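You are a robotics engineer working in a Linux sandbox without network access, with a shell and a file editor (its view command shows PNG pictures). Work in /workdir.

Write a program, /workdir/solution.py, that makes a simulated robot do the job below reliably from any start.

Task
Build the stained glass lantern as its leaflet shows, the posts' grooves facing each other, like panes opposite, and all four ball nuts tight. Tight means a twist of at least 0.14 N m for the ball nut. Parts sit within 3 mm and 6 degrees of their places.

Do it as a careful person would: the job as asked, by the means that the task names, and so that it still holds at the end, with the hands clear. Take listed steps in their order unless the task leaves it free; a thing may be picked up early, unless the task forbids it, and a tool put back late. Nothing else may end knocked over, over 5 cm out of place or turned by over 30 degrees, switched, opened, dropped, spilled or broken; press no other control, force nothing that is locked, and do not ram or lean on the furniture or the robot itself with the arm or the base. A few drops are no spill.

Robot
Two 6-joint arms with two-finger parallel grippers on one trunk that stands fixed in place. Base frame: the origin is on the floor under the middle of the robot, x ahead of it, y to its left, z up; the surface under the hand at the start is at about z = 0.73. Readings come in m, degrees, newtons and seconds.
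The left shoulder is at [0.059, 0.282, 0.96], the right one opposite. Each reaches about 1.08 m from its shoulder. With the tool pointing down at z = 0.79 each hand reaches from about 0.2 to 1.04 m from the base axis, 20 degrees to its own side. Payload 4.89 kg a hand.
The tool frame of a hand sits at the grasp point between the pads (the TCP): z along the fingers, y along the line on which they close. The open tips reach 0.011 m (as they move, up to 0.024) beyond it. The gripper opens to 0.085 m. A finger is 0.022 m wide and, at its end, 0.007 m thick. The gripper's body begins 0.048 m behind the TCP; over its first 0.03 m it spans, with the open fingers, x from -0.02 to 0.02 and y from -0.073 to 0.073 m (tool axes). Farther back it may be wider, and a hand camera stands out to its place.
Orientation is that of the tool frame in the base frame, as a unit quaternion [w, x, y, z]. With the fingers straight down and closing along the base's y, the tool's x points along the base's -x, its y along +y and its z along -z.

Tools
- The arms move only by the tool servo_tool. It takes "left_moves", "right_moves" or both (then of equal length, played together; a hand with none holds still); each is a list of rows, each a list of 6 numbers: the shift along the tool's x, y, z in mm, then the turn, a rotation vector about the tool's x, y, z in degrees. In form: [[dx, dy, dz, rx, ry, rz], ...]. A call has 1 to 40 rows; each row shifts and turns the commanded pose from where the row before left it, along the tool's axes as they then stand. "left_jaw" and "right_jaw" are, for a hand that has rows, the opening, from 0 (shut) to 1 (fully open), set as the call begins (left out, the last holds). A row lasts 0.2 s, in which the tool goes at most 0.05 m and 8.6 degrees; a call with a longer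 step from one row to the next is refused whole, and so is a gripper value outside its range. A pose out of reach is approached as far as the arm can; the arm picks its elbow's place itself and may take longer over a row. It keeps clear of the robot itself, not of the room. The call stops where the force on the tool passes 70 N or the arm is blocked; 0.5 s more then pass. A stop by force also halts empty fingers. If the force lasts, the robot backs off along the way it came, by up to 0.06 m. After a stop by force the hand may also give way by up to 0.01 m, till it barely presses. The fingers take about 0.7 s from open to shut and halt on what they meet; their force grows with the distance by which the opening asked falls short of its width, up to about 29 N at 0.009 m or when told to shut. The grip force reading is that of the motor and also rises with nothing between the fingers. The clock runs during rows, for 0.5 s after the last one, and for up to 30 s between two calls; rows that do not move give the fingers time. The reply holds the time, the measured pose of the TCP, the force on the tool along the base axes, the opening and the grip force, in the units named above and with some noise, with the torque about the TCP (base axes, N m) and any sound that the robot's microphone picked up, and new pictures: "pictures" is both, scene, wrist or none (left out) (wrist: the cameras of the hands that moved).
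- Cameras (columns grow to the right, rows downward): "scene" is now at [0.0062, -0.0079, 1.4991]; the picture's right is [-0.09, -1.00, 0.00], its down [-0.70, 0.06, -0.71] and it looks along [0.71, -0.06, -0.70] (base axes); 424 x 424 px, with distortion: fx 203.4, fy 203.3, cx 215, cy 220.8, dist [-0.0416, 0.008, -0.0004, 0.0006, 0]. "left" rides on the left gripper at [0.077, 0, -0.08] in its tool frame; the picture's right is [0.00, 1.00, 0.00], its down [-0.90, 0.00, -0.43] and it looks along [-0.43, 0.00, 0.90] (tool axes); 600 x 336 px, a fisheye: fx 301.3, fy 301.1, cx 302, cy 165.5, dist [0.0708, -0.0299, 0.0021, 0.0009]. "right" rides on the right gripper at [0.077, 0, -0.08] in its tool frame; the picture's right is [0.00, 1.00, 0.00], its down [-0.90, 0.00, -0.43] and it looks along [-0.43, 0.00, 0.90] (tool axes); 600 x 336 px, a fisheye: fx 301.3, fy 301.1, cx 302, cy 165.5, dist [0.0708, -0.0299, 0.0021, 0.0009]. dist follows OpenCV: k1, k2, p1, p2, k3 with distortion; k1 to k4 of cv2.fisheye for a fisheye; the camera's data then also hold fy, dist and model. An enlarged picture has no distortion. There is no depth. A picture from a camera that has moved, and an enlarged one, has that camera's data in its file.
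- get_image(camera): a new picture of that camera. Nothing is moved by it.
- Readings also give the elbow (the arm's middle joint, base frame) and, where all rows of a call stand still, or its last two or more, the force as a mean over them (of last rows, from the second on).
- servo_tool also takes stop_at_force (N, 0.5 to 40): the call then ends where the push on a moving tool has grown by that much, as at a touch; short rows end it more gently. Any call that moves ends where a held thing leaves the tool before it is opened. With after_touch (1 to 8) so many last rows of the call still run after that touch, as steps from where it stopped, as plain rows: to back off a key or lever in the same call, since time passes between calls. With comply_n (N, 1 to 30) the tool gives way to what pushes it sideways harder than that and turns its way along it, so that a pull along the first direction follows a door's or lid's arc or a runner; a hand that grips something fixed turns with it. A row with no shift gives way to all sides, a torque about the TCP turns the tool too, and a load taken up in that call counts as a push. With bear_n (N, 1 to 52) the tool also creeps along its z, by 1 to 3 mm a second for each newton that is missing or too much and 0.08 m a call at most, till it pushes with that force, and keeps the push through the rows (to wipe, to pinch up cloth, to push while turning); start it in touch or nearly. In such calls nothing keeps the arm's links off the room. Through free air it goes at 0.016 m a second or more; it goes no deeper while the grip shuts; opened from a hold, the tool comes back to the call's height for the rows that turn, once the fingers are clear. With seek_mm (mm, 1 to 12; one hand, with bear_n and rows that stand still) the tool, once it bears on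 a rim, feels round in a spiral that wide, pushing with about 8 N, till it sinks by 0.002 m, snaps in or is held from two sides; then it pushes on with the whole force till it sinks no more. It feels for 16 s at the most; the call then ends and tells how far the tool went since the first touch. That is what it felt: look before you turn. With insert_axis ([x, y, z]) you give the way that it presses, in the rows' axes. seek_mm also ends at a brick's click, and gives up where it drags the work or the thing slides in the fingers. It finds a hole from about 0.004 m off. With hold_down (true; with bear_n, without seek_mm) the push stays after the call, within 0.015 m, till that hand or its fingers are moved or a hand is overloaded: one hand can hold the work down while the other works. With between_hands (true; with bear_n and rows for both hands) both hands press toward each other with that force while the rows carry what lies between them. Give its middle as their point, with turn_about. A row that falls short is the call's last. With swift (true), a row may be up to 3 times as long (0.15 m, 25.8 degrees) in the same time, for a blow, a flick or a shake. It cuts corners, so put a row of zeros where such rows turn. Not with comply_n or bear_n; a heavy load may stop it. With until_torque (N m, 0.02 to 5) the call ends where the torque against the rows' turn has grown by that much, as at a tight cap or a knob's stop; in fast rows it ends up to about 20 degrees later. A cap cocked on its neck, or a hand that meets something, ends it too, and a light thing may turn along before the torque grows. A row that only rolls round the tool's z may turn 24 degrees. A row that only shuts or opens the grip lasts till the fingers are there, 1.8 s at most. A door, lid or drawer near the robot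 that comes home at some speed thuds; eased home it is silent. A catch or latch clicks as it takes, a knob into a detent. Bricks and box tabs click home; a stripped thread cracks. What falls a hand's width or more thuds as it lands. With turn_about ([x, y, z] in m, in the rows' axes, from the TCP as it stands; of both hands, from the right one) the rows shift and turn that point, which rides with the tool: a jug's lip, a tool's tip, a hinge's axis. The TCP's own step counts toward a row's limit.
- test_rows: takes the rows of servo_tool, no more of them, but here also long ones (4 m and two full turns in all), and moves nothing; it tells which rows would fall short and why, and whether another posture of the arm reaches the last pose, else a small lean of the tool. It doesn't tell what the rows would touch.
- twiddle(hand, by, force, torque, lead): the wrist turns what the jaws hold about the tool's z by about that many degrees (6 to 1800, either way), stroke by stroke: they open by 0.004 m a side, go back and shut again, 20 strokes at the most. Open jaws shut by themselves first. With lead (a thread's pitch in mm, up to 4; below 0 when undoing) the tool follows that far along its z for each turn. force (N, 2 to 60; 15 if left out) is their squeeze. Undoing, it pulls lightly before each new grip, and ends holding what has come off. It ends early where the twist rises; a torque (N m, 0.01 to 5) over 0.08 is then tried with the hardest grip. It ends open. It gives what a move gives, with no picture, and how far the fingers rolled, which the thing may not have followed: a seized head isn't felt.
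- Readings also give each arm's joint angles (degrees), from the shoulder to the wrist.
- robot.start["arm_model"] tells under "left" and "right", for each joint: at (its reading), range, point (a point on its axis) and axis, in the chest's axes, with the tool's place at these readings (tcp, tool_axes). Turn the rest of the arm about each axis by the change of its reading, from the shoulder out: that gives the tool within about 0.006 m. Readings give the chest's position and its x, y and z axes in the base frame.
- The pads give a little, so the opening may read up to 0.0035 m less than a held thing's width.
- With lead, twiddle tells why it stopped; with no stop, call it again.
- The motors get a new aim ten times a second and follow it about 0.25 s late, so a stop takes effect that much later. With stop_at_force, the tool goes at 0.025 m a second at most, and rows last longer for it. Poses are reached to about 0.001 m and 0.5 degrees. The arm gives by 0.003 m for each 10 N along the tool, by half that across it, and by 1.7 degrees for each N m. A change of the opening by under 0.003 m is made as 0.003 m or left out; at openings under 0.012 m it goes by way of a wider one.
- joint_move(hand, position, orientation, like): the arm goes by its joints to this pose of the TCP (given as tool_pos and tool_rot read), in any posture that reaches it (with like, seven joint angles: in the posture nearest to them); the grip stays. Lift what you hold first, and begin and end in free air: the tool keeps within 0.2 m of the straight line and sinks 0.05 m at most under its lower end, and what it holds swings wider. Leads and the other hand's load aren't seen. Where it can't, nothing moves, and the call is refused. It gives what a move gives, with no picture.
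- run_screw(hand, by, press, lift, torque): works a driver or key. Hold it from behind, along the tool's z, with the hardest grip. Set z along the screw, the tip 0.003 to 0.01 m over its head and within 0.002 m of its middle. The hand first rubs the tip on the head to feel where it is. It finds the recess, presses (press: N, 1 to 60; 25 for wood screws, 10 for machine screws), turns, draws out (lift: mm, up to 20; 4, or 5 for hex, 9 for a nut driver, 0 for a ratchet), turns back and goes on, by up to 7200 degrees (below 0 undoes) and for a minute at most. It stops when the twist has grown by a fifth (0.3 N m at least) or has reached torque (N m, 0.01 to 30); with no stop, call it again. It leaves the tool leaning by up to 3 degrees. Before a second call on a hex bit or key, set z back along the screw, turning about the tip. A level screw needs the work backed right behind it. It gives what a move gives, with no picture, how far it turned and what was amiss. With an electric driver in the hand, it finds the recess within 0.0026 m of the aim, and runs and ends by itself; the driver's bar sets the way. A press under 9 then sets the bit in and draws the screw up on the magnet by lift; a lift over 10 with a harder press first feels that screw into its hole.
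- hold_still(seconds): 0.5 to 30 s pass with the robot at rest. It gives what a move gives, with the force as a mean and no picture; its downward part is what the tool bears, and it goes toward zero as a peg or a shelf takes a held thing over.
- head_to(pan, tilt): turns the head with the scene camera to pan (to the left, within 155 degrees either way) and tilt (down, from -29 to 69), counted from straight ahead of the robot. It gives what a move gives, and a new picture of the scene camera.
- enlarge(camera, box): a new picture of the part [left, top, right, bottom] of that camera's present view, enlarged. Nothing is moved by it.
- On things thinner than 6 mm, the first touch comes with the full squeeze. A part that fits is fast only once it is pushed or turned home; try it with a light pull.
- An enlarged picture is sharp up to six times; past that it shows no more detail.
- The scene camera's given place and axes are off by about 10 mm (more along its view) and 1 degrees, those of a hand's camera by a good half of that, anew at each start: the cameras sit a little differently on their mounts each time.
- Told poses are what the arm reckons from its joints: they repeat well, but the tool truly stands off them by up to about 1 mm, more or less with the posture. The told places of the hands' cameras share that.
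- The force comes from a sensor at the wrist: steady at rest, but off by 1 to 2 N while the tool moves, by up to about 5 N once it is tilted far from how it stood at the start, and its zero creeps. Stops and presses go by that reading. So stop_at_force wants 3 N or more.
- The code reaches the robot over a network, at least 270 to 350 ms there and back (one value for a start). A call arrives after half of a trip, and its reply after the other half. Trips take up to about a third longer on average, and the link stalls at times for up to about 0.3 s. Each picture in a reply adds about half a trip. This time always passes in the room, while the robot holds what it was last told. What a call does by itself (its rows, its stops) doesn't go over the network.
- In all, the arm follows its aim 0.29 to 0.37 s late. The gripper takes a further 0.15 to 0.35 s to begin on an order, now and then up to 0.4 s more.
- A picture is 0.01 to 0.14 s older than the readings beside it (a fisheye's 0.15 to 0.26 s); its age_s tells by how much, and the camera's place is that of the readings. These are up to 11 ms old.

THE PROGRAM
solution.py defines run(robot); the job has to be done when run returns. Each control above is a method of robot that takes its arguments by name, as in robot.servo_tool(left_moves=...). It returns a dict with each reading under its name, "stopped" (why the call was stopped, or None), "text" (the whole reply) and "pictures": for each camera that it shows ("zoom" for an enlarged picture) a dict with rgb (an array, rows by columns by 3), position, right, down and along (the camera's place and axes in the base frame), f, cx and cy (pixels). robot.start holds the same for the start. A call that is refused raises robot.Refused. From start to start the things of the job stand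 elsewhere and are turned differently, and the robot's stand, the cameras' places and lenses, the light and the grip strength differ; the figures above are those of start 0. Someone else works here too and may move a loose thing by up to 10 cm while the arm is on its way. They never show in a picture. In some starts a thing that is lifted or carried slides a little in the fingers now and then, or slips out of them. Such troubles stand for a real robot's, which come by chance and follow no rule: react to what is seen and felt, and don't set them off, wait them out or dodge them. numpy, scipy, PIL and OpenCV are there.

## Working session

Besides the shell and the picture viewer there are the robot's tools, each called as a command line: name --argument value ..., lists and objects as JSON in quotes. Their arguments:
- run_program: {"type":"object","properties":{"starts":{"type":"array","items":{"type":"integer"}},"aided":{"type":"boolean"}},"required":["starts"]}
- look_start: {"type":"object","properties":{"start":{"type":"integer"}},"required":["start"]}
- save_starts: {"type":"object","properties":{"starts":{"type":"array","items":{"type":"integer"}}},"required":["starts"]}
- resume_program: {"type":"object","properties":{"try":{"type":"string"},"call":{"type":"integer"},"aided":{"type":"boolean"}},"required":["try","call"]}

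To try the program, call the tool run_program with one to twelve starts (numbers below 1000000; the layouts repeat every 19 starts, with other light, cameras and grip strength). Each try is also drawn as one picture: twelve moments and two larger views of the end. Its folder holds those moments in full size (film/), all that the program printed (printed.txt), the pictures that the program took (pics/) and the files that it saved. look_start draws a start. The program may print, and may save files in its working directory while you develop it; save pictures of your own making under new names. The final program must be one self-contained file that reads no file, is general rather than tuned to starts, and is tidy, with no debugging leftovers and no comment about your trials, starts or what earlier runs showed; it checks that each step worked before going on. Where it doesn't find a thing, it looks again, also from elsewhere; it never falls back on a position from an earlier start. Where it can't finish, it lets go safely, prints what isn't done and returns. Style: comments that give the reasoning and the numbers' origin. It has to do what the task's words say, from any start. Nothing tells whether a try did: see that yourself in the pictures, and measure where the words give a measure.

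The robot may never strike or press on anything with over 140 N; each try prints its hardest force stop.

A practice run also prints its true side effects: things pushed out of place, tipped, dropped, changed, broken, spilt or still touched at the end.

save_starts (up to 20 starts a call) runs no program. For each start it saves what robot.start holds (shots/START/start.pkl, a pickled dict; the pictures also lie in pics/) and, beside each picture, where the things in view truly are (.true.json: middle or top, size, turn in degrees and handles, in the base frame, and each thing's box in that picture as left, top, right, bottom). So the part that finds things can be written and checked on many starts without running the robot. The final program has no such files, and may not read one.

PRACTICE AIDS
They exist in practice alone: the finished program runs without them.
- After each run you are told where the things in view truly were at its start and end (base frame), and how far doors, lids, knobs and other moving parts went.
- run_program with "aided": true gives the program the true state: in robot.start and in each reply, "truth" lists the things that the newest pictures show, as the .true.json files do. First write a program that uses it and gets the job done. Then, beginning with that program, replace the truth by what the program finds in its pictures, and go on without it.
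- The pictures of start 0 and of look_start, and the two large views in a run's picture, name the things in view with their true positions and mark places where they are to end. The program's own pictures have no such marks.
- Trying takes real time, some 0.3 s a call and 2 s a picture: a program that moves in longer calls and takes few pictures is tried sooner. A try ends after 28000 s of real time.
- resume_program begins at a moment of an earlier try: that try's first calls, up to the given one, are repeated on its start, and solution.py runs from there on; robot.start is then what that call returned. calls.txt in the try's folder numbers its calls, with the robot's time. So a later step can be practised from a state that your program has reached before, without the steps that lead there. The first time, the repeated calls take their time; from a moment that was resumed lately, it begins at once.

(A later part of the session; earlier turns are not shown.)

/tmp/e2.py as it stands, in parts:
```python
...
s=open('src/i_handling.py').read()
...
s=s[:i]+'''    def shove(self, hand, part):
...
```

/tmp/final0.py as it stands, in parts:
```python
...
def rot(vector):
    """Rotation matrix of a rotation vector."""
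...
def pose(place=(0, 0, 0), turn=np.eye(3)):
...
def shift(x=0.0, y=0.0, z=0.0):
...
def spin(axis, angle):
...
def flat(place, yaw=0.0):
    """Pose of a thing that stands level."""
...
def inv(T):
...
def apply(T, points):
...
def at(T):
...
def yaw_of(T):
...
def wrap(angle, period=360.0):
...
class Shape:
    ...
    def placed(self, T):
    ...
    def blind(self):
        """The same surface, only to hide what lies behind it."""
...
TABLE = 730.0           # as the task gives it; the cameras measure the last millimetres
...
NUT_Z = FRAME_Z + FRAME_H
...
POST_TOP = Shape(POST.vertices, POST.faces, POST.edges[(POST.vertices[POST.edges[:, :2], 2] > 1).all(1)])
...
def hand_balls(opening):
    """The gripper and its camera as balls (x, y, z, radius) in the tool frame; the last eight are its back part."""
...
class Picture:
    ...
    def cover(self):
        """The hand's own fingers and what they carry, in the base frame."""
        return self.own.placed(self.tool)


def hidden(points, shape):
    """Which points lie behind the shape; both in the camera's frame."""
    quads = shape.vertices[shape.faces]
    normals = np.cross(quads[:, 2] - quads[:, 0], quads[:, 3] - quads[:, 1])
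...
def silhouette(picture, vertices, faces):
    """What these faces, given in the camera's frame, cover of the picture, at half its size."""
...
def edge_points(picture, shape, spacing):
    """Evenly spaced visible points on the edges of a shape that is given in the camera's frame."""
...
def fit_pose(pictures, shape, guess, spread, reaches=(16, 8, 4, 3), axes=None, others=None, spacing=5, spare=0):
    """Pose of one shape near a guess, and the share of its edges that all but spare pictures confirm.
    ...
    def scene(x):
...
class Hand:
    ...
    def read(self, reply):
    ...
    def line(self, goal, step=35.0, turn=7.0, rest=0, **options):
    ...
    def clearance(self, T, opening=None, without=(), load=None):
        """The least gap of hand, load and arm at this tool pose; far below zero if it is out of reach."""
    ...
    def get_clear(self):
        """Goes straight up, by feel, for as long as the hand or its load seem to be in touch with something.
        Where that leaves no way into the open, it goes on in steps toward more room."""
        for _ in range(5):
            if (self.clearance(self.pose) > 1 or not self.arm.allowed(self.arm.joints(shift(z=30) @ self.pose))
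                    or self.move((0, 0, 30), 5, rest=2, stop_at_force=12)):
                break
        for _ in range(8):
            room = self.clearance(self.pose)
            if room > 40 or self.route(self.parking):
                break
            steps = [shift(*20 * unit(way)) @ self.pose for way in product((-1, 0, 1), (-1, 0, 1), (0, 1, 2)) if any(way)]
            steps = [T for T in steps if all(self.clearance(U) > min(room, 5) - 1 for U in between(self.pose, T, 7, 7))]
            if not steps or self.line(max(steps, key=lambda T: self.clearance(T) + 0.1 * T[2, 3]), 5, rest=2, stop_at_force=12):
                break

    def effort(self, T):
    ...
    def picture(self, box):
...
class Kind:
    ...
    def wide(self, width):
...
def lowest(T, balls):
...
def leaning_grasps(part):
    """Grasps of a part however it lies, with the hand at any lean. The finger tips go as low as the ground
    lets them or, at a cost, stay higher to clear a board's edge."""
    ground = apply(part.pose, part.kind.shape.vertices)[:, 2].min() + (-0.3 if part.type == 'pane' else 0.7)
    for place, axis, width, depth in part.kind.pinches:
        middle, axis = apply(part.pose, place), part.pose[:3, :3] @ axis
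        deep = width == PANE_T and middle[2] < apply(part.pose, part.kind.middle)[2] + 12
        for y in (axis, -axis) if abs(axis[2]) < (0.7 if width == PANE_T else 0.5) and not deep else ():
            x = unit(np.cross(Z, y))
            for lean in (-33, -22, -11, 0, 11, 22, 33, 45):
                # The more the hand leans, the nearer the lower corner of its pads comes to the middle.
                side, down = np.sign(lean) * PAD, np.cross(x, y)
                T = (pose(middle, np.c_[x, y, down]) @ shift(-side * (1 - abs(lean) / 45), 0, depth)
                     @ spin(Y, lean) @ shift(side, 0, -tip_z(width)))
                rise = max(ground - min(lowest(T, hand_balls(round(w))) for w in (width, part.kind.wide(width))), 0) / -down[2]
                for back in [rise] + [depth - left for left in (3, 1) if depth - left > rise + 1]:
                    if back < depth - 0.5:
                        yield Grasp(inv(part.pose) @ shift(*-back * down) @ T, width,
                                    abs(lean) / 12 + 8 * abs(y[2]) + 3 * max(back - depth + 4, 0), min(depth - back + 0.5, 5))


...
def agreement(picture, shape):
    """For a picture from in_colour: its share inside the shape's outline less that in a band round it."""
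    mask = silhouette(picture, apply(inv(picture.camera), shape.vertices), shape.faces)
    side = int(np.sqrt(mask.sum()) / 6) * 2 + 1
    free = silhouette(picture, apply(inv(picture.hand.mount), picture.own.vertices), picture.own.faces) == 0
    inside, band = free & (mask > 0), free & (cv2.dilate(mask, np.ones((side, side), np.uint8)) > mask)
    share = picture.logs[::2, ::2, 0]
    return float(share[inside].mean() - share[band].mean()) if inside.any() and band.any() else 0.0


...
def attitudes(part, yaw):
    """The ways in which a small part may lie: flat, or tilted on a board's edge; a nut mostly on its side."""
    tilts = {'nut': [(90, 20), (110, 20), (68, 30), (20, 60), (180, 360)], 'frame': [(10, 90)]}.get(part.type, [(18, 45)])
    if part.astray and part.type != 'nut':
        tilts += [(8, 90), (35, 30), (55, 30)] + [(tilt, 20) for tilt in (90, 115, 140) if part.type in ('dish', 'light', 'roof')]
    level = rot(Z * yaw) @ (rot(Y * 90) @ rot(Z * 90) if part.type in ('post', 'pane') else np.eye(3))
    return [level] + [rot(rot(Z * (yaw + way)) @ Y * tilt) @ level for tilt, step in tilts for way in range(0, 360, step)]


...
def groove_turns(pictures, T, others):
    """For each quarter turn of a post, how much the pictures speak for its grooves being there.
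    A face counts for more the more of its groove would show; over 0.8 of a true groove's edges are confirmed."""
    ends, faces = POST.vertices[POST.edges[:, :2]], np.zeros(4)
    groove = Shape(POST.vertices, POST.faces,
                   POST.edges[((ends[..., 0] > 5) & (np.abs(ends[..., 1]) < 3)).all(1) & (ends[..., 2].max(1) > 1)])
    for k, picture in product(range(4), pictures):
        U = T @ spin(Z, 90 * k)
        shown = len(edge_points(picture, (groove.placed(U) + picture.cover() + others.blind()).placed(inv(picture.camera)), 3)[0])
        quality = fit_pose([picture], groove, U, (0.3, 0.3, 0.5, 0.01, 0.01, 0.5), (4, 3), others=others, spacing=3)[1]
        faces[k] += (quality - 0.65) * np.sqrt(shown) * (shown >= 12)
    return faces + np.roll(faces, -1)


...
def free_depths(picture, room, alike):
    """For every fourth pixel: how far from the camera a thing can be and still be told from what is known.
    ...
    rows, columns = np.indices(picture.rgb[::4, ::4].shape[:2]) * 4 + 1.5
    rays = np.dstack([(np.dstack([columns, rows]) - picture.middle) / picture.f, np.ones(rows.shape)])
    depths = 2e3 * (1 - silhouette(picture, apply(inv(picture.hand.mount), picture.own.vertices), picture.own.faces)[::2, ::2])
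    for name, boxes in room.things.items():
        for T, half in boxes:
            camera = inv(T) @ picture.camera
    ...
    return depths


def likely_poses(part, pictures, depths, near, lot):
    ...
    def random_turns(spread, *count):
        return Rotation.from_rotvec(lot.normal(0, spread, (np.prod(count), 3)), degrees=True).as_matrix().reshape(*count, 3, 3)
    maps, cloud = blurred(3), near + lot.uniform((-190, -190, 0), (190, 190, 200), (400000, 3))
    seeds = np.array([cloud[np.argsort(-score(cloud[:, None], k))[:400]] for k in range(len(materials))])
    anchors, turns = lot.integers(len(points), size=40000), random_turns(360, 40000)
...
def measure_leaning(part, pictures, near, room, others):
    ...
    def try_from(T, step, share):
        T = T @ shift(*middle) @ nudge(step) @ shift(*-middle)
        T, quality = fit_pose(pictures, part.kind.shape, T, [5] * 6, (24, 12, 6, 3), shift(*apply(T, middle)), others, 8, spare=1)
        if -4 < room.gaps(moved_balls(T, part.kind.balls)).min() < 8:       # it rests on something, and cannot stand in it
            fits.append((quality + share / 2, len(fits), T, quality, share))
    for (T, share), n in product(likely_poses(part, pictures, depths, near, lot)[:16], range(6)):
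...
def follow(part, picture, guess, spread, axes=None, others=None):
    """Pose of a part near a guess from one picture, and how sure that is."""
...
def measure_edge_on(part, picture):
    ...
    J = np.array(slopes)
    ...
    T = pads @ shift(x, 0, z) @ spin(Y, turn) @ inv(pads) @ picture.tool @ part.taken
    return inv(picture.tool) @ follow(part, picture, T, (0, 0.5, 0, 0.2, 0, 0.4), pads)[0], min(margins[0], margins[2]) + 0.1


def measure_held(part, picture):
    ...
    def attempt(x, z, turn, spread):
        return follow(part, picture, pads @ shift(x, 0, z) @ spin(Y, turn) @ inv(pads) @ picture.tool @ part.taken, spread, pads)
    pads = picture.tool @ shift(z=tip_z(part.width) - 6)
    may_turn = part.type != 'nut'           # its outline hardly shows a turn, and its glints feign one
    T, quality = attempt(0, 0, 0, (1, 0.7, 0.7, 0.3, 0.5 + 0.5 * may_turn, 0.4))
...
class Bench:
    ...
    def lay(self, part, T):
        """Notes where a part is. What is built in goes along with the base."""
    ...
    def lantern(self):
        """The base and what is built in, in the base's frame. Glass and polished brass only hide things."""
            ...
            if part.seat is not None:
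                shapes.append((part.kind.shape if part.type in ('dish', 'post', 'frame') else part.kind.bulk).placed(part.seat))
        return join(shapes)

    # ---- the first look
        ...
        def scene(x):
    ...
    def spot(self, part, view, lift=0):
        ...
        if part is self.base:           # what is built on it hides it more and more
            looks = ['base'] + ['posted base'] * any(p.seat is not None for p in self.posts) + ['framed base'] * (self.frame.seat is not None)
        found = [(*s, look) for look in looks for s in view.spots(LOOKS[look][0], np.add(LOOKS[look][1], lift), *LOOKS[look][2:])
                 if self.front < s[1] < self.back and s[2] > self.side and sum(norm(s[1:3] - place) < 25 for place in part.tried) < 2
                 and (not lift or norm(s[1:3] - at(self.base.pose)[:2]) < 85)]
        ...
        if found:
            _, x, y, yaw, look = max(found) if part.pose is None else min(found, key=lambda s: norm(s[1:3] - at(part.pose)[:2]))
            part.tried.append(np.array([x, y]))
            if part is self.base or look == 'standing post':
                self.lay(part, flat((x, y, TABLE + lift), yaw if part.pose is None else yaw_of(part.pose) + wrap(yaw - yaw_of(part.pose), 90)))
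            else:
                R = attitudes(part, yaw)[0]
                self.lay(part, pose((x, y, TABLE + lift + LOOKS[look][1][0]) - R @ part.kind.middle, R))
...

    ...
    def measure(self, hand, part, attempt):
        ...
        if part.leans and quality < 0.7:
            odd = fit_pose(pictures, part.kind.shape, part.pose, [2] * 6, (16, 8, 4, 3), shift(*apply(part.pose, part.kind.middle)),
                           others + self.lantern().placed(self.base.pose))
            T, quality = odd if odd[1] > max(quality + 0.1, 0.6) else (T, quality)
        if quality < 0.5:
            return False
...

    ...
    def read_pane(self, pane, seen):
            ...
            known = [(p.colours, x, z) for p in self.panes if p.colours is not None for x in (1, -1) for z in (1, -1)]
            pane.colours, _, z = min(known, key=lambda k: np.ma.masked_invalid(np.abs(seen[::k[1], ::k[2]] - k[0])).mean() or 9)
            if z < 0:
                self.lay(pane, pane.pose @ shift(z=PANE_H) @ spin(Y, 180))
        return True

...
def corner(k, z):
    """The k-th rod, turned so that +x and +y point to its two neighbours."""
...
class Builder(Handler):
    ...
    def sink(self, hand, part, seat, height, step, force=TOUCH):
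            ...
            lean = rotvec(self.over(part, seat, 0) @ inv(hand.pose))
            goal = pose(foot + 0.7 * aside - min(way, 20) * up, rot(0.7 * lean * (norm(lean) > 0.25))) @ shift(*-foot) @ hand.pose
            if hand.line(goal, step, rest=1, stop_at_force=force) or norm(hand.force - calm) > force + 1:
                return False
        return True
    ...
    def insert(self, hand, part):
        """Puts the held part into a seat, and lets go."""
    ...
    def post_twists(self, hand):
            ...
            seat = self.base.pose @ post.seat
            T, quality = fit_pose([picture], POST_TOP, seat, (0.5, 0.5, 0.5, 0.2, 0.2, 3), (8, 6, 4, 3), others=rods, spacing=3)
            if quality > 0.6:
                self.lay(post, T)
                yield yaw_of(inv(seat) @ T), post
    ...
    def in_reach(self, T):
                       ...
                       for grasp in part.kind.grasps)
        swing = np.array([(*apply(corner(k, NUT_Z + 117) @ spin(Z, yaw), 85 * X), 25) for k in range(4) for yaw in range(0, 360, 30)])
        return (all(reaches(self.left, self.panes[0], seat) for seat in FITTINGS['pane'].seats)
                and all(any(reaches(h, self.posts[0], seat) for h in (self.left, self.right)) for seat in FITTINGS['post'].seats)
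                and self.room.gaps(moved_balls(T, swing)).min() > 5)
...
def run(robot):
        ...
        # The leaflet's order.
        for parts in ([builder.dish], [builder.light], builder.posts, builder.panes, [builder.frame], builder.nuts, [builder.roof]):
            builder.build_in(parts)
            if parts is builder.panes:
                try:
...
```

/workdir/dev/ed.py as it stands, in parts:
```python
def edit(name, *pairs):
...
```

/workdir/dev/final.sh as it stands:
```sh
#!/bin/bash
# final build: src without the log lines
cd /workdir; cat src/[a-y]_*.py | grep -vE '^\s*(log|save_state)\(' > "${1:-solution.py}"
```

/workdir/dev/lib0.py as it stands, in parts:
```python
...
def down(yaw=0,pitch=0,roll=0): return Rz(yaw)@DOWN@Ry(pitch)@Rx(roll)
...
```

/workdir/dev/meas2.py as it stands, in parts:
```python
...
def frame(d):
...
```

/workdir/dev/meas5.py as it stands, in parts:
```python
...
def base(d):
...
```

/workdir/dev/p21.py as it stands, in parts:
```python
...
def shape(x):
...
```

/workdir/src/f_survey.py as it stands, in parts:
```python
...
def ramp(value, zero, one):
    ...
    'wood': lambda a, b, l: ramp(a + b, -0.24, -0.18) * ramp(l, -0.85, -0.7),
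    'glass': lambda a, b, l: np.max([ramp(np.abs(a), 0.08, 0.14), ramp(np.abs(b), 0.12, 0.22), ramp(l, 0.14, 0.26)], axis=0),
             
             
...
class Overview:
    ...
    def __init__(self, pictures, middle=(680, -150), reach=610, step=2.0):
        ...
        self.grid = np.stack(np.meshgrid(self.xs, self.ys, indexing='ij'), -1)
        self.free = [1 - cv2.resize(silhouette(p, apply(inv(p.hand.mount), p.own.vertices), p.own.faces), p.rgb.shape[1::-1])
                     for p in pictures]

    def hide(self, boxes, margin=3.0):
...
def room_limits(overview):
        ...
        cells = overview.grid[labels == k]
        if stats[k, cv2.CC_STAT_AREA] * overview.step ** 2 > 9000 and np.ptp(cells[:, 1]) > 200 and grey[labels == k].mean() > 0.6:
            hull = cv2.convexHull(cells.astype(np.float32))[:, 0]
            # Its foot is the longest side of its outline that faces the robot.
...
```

```bash
cd /workdir; sed -i '/^ \+$/d' src/f_survey.py; cat > /tmp/tidy2.py <<'EOF'
import sys; sys.path.insert(0, 'dev')
from ed import edit
edit('e', '''            if not steps or self.line(max(steps, key=lambda T: self.clearance(T) + 0.1 * T[2, 3]), 5, rest=2,
                                      stop_at_force=12):
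''', '''            step = max(steps, key=lambda T: self.clearance(T) + 0.1 * T[2, 3], default=None)
            if step is None or self.line(step, 5, rest=2, stop_at_force=12):
''')
edit('f', '''np.max([ramp(np.abs(a), 0.08, 0.14), ramp(np.abs(b), 0.12, 0.22), ramp(l, 0.14, 0.26)], axis=0),''',
 '''np.max([ramp(np.abs(a), 0.08, 0.14), ramp(np.abs(b), 0.12, 0.22),
                                     ramp(l, 0.14, 0.26)], axis=0),''',
 '''        self.free = [1 - cv2.resize(silhouette(p, apply(inv(p.hand.mount), p.own.vertices), p.own.faces), p.rgb.shape[1::-1])
                     for p in pictures]
''', '''        self.free = [1 - cv2.resize(p.covered(), p.rgb.shape[1::-1]) for p in pictures]
''',
 '''        if stats[k, cv2.CC_STAT_AREA] * overview.step ** 2 > 9000 and np.ptp(cells[:, 1]) > 200 and grey[labels == k].mean() > 0.6:
''', '''        area = stats[k, cv2.CC_STAT_AREA] * overview.step ** 2
        if area > 9000 and np.ptp(cells[:, 1]) > 200 and grey[labels == k].mean() > 0.6:
''')
edit('c', '''        return self.own.placed(self.tool)
''', '''        return self.own.placed(self.tool)

    def covered(self):
        """What they cover of the picture, at half its size."""
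        return silhouette(self, apply(inv(self.hand.mount), self.own.vertices), self.own.faces)
''')
edit('g', '''                rise = max(ground - min(lowest(T, hand_balls(round(w))) for w in (width, part.kind.wide(width))),
                           0) / -down[2]
''', '''                tips = min(lowest(T, hand_balls(round(w))) for w in (width, part.kind.wide(width)))
                rise = max(ground - tips, 0) / -down[2]
''', '''        tilts += [(8, 90), (35, 30),
                  (55, 30)] + [(tilt, 20) for tilt in (90, 115, 140) if part.type in ('dish', 'light', 'roof')]
''', '''        tilts += [(8, 90), (35, 30), (55, 30)]
        tilts += [(tilt, 20) for tilt in (90, 115, 140) if part.type in ('dish', 'light', 'roof')]
''', '''        shown = len(edge_points(picture, (groove.placed(U) + picture.cover() + others.blind()).placed(inv(picture.camera)),
                                3)[0])
''', '''        scene = groove.placed(U) + picture.cover() + others.blind()
        shown = len(edge_points(picture, scene.placed(inv(picture.camera)), 3)[0])
''', '''    depths = 2e3 * (1 - silhouette(picture, apply(inv(picture.hand.mount), picture.own.vertices),
                                   picture.own.faces)[::2, ::2])
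''', '''    depths = 2e3 * (1 - picture.covered()[::2, ::2])
''', '''    free = silhouette(picture, apply(inv(picture.hand.mount), picture.own.vertices), picture.own.faces) == 0
''', '''    free = picture.covered() == 0
''', '''        return Rotation.from_rotvec(lot.normal(0, spread, (np.prod(count), 3)),
                                    degrees=True).as_matrix().reshape(*count, 3, 3)
''', '''        vectors = lot.normal(0, spread, (np.prod(count), 3))
        return Rotation.from_rotvec(vectors, degrees=True).as_matrix().reshape(*count, 3, 3)
''', '''        T, quality = fit_pose(pictures, part.kind.shape, T, [5] * 6, (24, 12, 6, 3), shift(*apply(T, middle)), others, 8,
                              spare=1)
''', '''        T, quality = fit_pose(pictures, part.kind.shape, T, [5] * 6, (24, 12, 6, 3),
                              shift(*apply(T, middle)), others, 8, spare=1)
''', '''    return inv(picture.tool) @ follow(part, picture, T, (0, 0.5, 0, 0.2, 0, 0.4),
                                      pads)[0], min(margins[0], margins[2]) + 0.1
''', '''    T = follow(part, picture, T, (0, 0.5, 0, 0.2, 0, 0.4), pads)[0]
    return inv(picture.tool) @ T, min(margins[0], margins[2]) + 0.1
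''', '''        return follow(part, picture, pads @ shift(x, 0, z) @ spin(Y, turn) @ inv(pads) @ picture.tool @ part.taken, spread,
                      pads)
''', '''        guess = pads @ shift(x, 0, z) @ spin(Y, turn) @ inv(pads) @ picture.tool @ part.taken
        return follow(part, picture, guess, spread, pads)
''')
edit('h', '''                shapes.append((part.kind.shape
                               if part.type in ('dish', 'post', 'frame') else part.kind.bulk).placed(part.seat))
''', '''                shape = part.kind.shape if part.type in ('dish', 'post', 'frame') else part.kind.bulk
                shapes.append(shape.placed(part.seat))
''', '''            looks = ['base'] + ['posted base'] * any(p.seat is not None
                                                     for p in self.posts) + ['framed base'] * (self.frame.seat is not None)
''', '''            looks = (['base'] + ['posted base'] * any(p.seat is not None for p in self.posts)
                     + ['framed base'] * (self.frame.seat is not None))
''', '''            _, x, y, yaw, look = max(found) if part.pose is None else min(found, key=lambda s: norm(s[1:3] - at(part.pose)[:2]))
''', '''            _, x, y, yaw, look = (max(found) if part.pose is None
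                                  else min(found, key=lambda s: norm(s[1:3] - at(part.pose)[:2])))
''', '''                self.lay(part, flat((x, y, TABLE + lift),
                                    yaw if part.pose is None else yaw_of(part.pose) + wrap(yaw - yaw_of(part.pose), 90)))
''', '''                yaw = yaw if part.pose is None else yaw_of(part.pose) + wrap(yaw - yaw_of(part.pose), 90)
                self.lay(part, flat((x, y, TABLE + lift), yaw))
''', '''            odd = fit_pose(pictures, part.kind.shape, part.pose, [2] * 6, (16, 8, 4, 3),
                           shift(*apply(part.pose, part.kind.middle)),
                           others + self.lantern().placed(self.base.pose))
''', '''            odd = fit_pose(pictures, part.kind.shape, part.pose, [2] * 6, (16, 8, 4, 3),
                           shift(*apply(part.pose, part.kind.middle)), others + self.lantern().placed(self.base.pose))
''', '''            pane.colours, _, z = min(known, key=lambda k: np.ma.masked_invalid(np.abs(seen[::k[1], ::k[2]] - k[0])).mean()
                                     or 9)
''', '''            pane.colours, _, z = min(
                known, key=lambda k: np.ma.masked_invalid(np.abs(seen[::k[1], ::k[2]] - k[0])).mean() or 9)
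''')
edit('j', '''            goal = pose(foot + 0.7 * aside - min(way, 20) * up,
                        rot(0.7 * lean * (norm(lean) > 0.25))) @ shift(*-foot) @ hand.pose
''', '''            goal = (pose(foot + 0.7 * aside - min(way, 20) * up, rot(0.7 * lean * (norm(lean) > 0.25)))
                    @ shift(*-foot) @ hand.pose)
''', '''            T, quality = fit_pose([picture], POST_TOP, seat, (0.5, 0.5, 0.5, 0.2, 0.2, 3), (8, 6, 4, 3), others=rods,
                                  spacing=3)
''', '''            T, quality = fit_pose([picture], POST_TOP, seat, (0.5, 0.5, 0.5, 0.2, 0.2, 3), (8, 6, 4, 3),
                                  others=rods, spacing=3)
''', '''        swing = np.array([(*apply(corner(k, NUT_Z + 117) @ spin(Z, yaw), 85 * X), 25) for k in range(4)
                          for yaw in range(0, 360, 30)])
''', '''        swing = np.array([(*apply(corner(k, NUT_Z + 117) @ spin(Z, yaw), 85 * X), 25)
                          for k in range(4) for yaw in range(0, 360, 30)])
''')
edit('k', '''        for parts in ([builder.dish], [builder.light], builder.posts, builder.panes, [builder.frame], builder.nuts,
                      [builder.roof]):
''', '''        for parts in ([builder.dish], [builder.light], builder.posts, builder.panes,
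                      [builder.frame], builder.nuts, [builder.roof]):
''')
EOF
python /tmp/tidy2.py; dev/final.sh; python dev/unused.py solution.py; grep -nE ' +$' solution.py | head
cat > /tmp/cmp.py <<'EOF'
import ast, difflib
def norm(p):
    t = ast.parse(open(p).read())
    for n in ast.walk(t):
        if isinstance(n, (ast.Module, ast.FunctionDef, ast.ClassDef)) and ast.get_docstring(n): n.body = n.body[1:] or [ast.Pass()]
    return ast.unparse(t).split('\n')
for l in difflib.unified_diff(norm('/tmp/final0.py'), norm('/workdir/solution.py'), lineterm='', n=0):
    if not l.startswith('@@'): print(l[:200])
EOF
python /tmp/cmp.py; python -c "import solution; print('imports ok')"; rm -rf __pycache__; grep -n -B3 -A1 '^# -----' solution.py | head -90; grep -nE 'open\(|import os|pickle|np\.load|truth' solution.py
```

```text
unused names ['run', '__init__', '__add__', '_']
unused attrs []
undefined ['trouble']
no docstring: ['__init__', '__init__', '__init__']
long lines Counter({120: 27})
--- 
+++ 
+    def covered(self):
+        return silhouette(self, apply(inv(self.hand.mount), self.own.vertices), self.own.faces)
+
-        self.torque = np.array(reply[self.side + '_ft_torque'], float)
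-        self.stopped, self.text = (reply['stopped'], reply['text'])
+        self.stopped = reply['stopped']
-            if not steps or self.line(max(steps, key=lambda T: self.clearance(T) + 0.1 * T[2, 3]), 5, rest=2, stop_at_force=12):
+            step = max(steps, key=lambda T: self.clearance(T) + 0.1 * T[2, 3], default=None)
+            if step is None or self.line(step, 5, rest=2, stop_at_force=12):
-        self.free = [1 - cv2.resize(silhouette(p, apply(inv(p.hand.mount), p.own.vertices), p.own.faces), p.rgb.shape[1::-1]) for p in pictures]
+        self.free = [1 - cv2.resize(p.covered(), p.rgb.shape[1::-1]) for p in pictures]
-        if stats[k, cv2.CC_STAT_AREA] * overview.step ** 2 > 9000 and np.ptp(cells[:, 1]) > 200 and (grey[labels == k].mean() > 0.6):
+        area = stats[k, cv2.CC_STAT_AREA] * overview.step ** 2
+        if area > 9000 and np.ptp(cells[:, 1]) > 200 and (grey[labels == k].mean() > 0.6):
-                rise = max(ground - min((lowest(T, hand_balls(round(w))) for w in (width, part.kind.wide(width)))), 0) / -down[2]
+                tips = min((lowest(T, hand_balls(round(w))) for w in (width, part.kind.wide(width))))
+                rise = max(ground - tips, 0) / -down[2]
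-    free = silhouette(picture, apply(inv(picture.hand.mount), picture.own.vertices), picture.own.faces) == 0
+    free = picture.covered() == 0
-        tilts += [(8, 90), (35, 30), (55, 30)] + [(tilt, 20) for tilt in (90, 115, 140) if part.type in ('dish', 'light', 'roof')]
+        tilts += [(8, 90), (35, 30), (55, 30)]
+        tilts += [(tilt, 20) for tilt in (90, 115, 140) if part.type in ('dish', 'light', 'roof')]
-    material, heights, pattern, size, yaws = LOOKS[part.type]
+    material, _, pattern, size, yaws = LOOKS[part.type]
-        shown = len(edge_points(picture, (groove.placed(U) + picture.cover() + others.blind()).placed(inv(picture.camera)), 3)[0])
+        scene = groove.placed(U) + picture.cover() + others.blind()
+        shown = len(edge_points(picture, scene.placed(inv(picture.camera)), 3)[0])
-    depths = 2000.0 * (1 - silhouette(picture, apply(inv(picture.hand.mount), picture.own.vertices), picture.own.faces)[::2, ::2])
+    depths = 2000.0 * (1 - picture.covered()[::2, ::2])
-        return Rotation.from_rotvec(lot.normal(0, spread, (np.prod(count), 3)), degrees=True).as_matrix().reshape(*count, 3, 3)
+        vectors = lot.normal(0, spread, (np.prod(count), 3))
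+        return Rotation.from_rotvec(vectors, degrees=True).as_matrix().reshape(*count, 3, 3)
-    return (inv(picture.tool) @ follow(part, picture, T, (0, 0.5, 0, 0.2, 0, 0.4), pads)[0], min(margins[0], margins[2]) + 0.1)
+    T = follow(part, picture, T, (0, 0.5, 0, 0.2, 0, 0.4), pads)[0]
+    return (inv(picture.tool) @ T, min(margins[0], margins[2]) + 0.1)
-        return follow(part, picture, pads @ shift(x, 0, z) @ spin(Y, turn) @ inv(pads) @ picture.tool @ part.taken, spread, pads)
+        guess = pads @ shift(x, 0, z) @ spin(Y, turn) @ inv(pads) @ picture.tool @ part.taken
+        return follow(part, picture, guess, spread, pads)
-                shapes.append((part.kind.shape if part.type in ('dish', 'post', 'frame') else part.kind.bulk).placed(part.seat))
+                shape = part.kind.shape if part.type in ('dish', 'post', 'frame') else part.kind.bulk
+                shapes.append(shape.placed(part.seat))
-                self.lay(part, flat((x, y, TABLE + lift), yaw if part.pose is None else yaw_of(part.pose) + wrap(yaw - yaw_of(part.pose), 90)))
+                yaw = yaw if part.pose is None else yaw_of(part.pose) + wrap(yaw - yaw_of(part.pose), 90)
+                self.lay(part, flat((x, y, TABLE + lift), yaw))
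imports ok
22-from scipy.cluster.vq import kmeans2
23-from scipy.spatial.transform import Rotation
24-
25:# ---------------------------------------------------------------- geometry
26-
--
168-    return Shape(walls.vertices, np.vstack([walls.faces, [(0, 1, 2, 3), (4, 5, 6, 7)]]), walls.edges)
169-
170-
171:# ---------------------------------------------------------------- the kit
172-# The sizes were measured on the parts. Each part has its origin in the middle of its underside.
--
231-GLASS = np.array([[(x, 0, PANE_H / 2 + z) for z in range(-45, 46, 5)] for x in range(-30, 31, 5)])
232-
233-
234:# ---------------------------------------------------------------- the gripper
235-# The sizes are those of the robot's description; the links behind the fingers were measured in pictures of the hand.
--
269-    return np.vstack([side, side * [1, -1, 1, 1], back, [(0, 0, z, 41) for z in (-125, -160, -195)]])
270-
271-
272:# ---------------------------------------------------------------- fitting shapes to pictures
273-
--
418-    x, quality = fit(pictures, scene, np.maximum(spread, 1e-3), reaches, spacing=spacing)
419-    return axes @ nudge(x) @ rest, float(np.sort(quality)[spare])
420-
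421:# ---------------------------------------------------------------- room and arm
422-
--
781-        return self.picture(self.box_round(points, margin))
782-
783-
784:# ---------------------------------------------------------------- finding things by their colour
785-
--
950-    return front, back, right, sheets
951-
952-
953:# ---------------------------------------------------------------- the parts, and how to hold them
954-
--
1113-                                    min(depth - back + 0.5, 5))
1114-
1115-
1116:# ---------------------------------------------------------------- measuring a part in close pictures
1117-
--
1458-    return inv(picture.tool) @ T, quality
1459-
1460-
1461:# ---------------------------------------------------------------- knowing the table
1462-
--
1782-                self.lay(pane, pane.pose @ shift(z=PANE_H) @ spin(Y, 180))
1783-        return True
1784-
1785:# ---------------------------------------------------------------- taking parts and setting them down
1786-
--
2079-                return True
2080-        return False
2081-
2082:# ---------------------------------------------------------------- building the lantern
2083-
```

```bash
cd /workdir; for f in d_arm i_handling j_job; do sed -i '1s/^$/\n/' src/$f.py; done; dev/final.sh; python -c "import ast; ast.parse(open('solution.py').read())"; grep -n -B2 '^# -----' solution.py | grep -vE '^[0-9]+-$|^--$|# -----'; wc solution.py; cp solution.py /tmp/solution_final_v1.py
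```

```text
23-from scipy.spatial.transform import Rotation
  2557  18472 138927 solution.py
```

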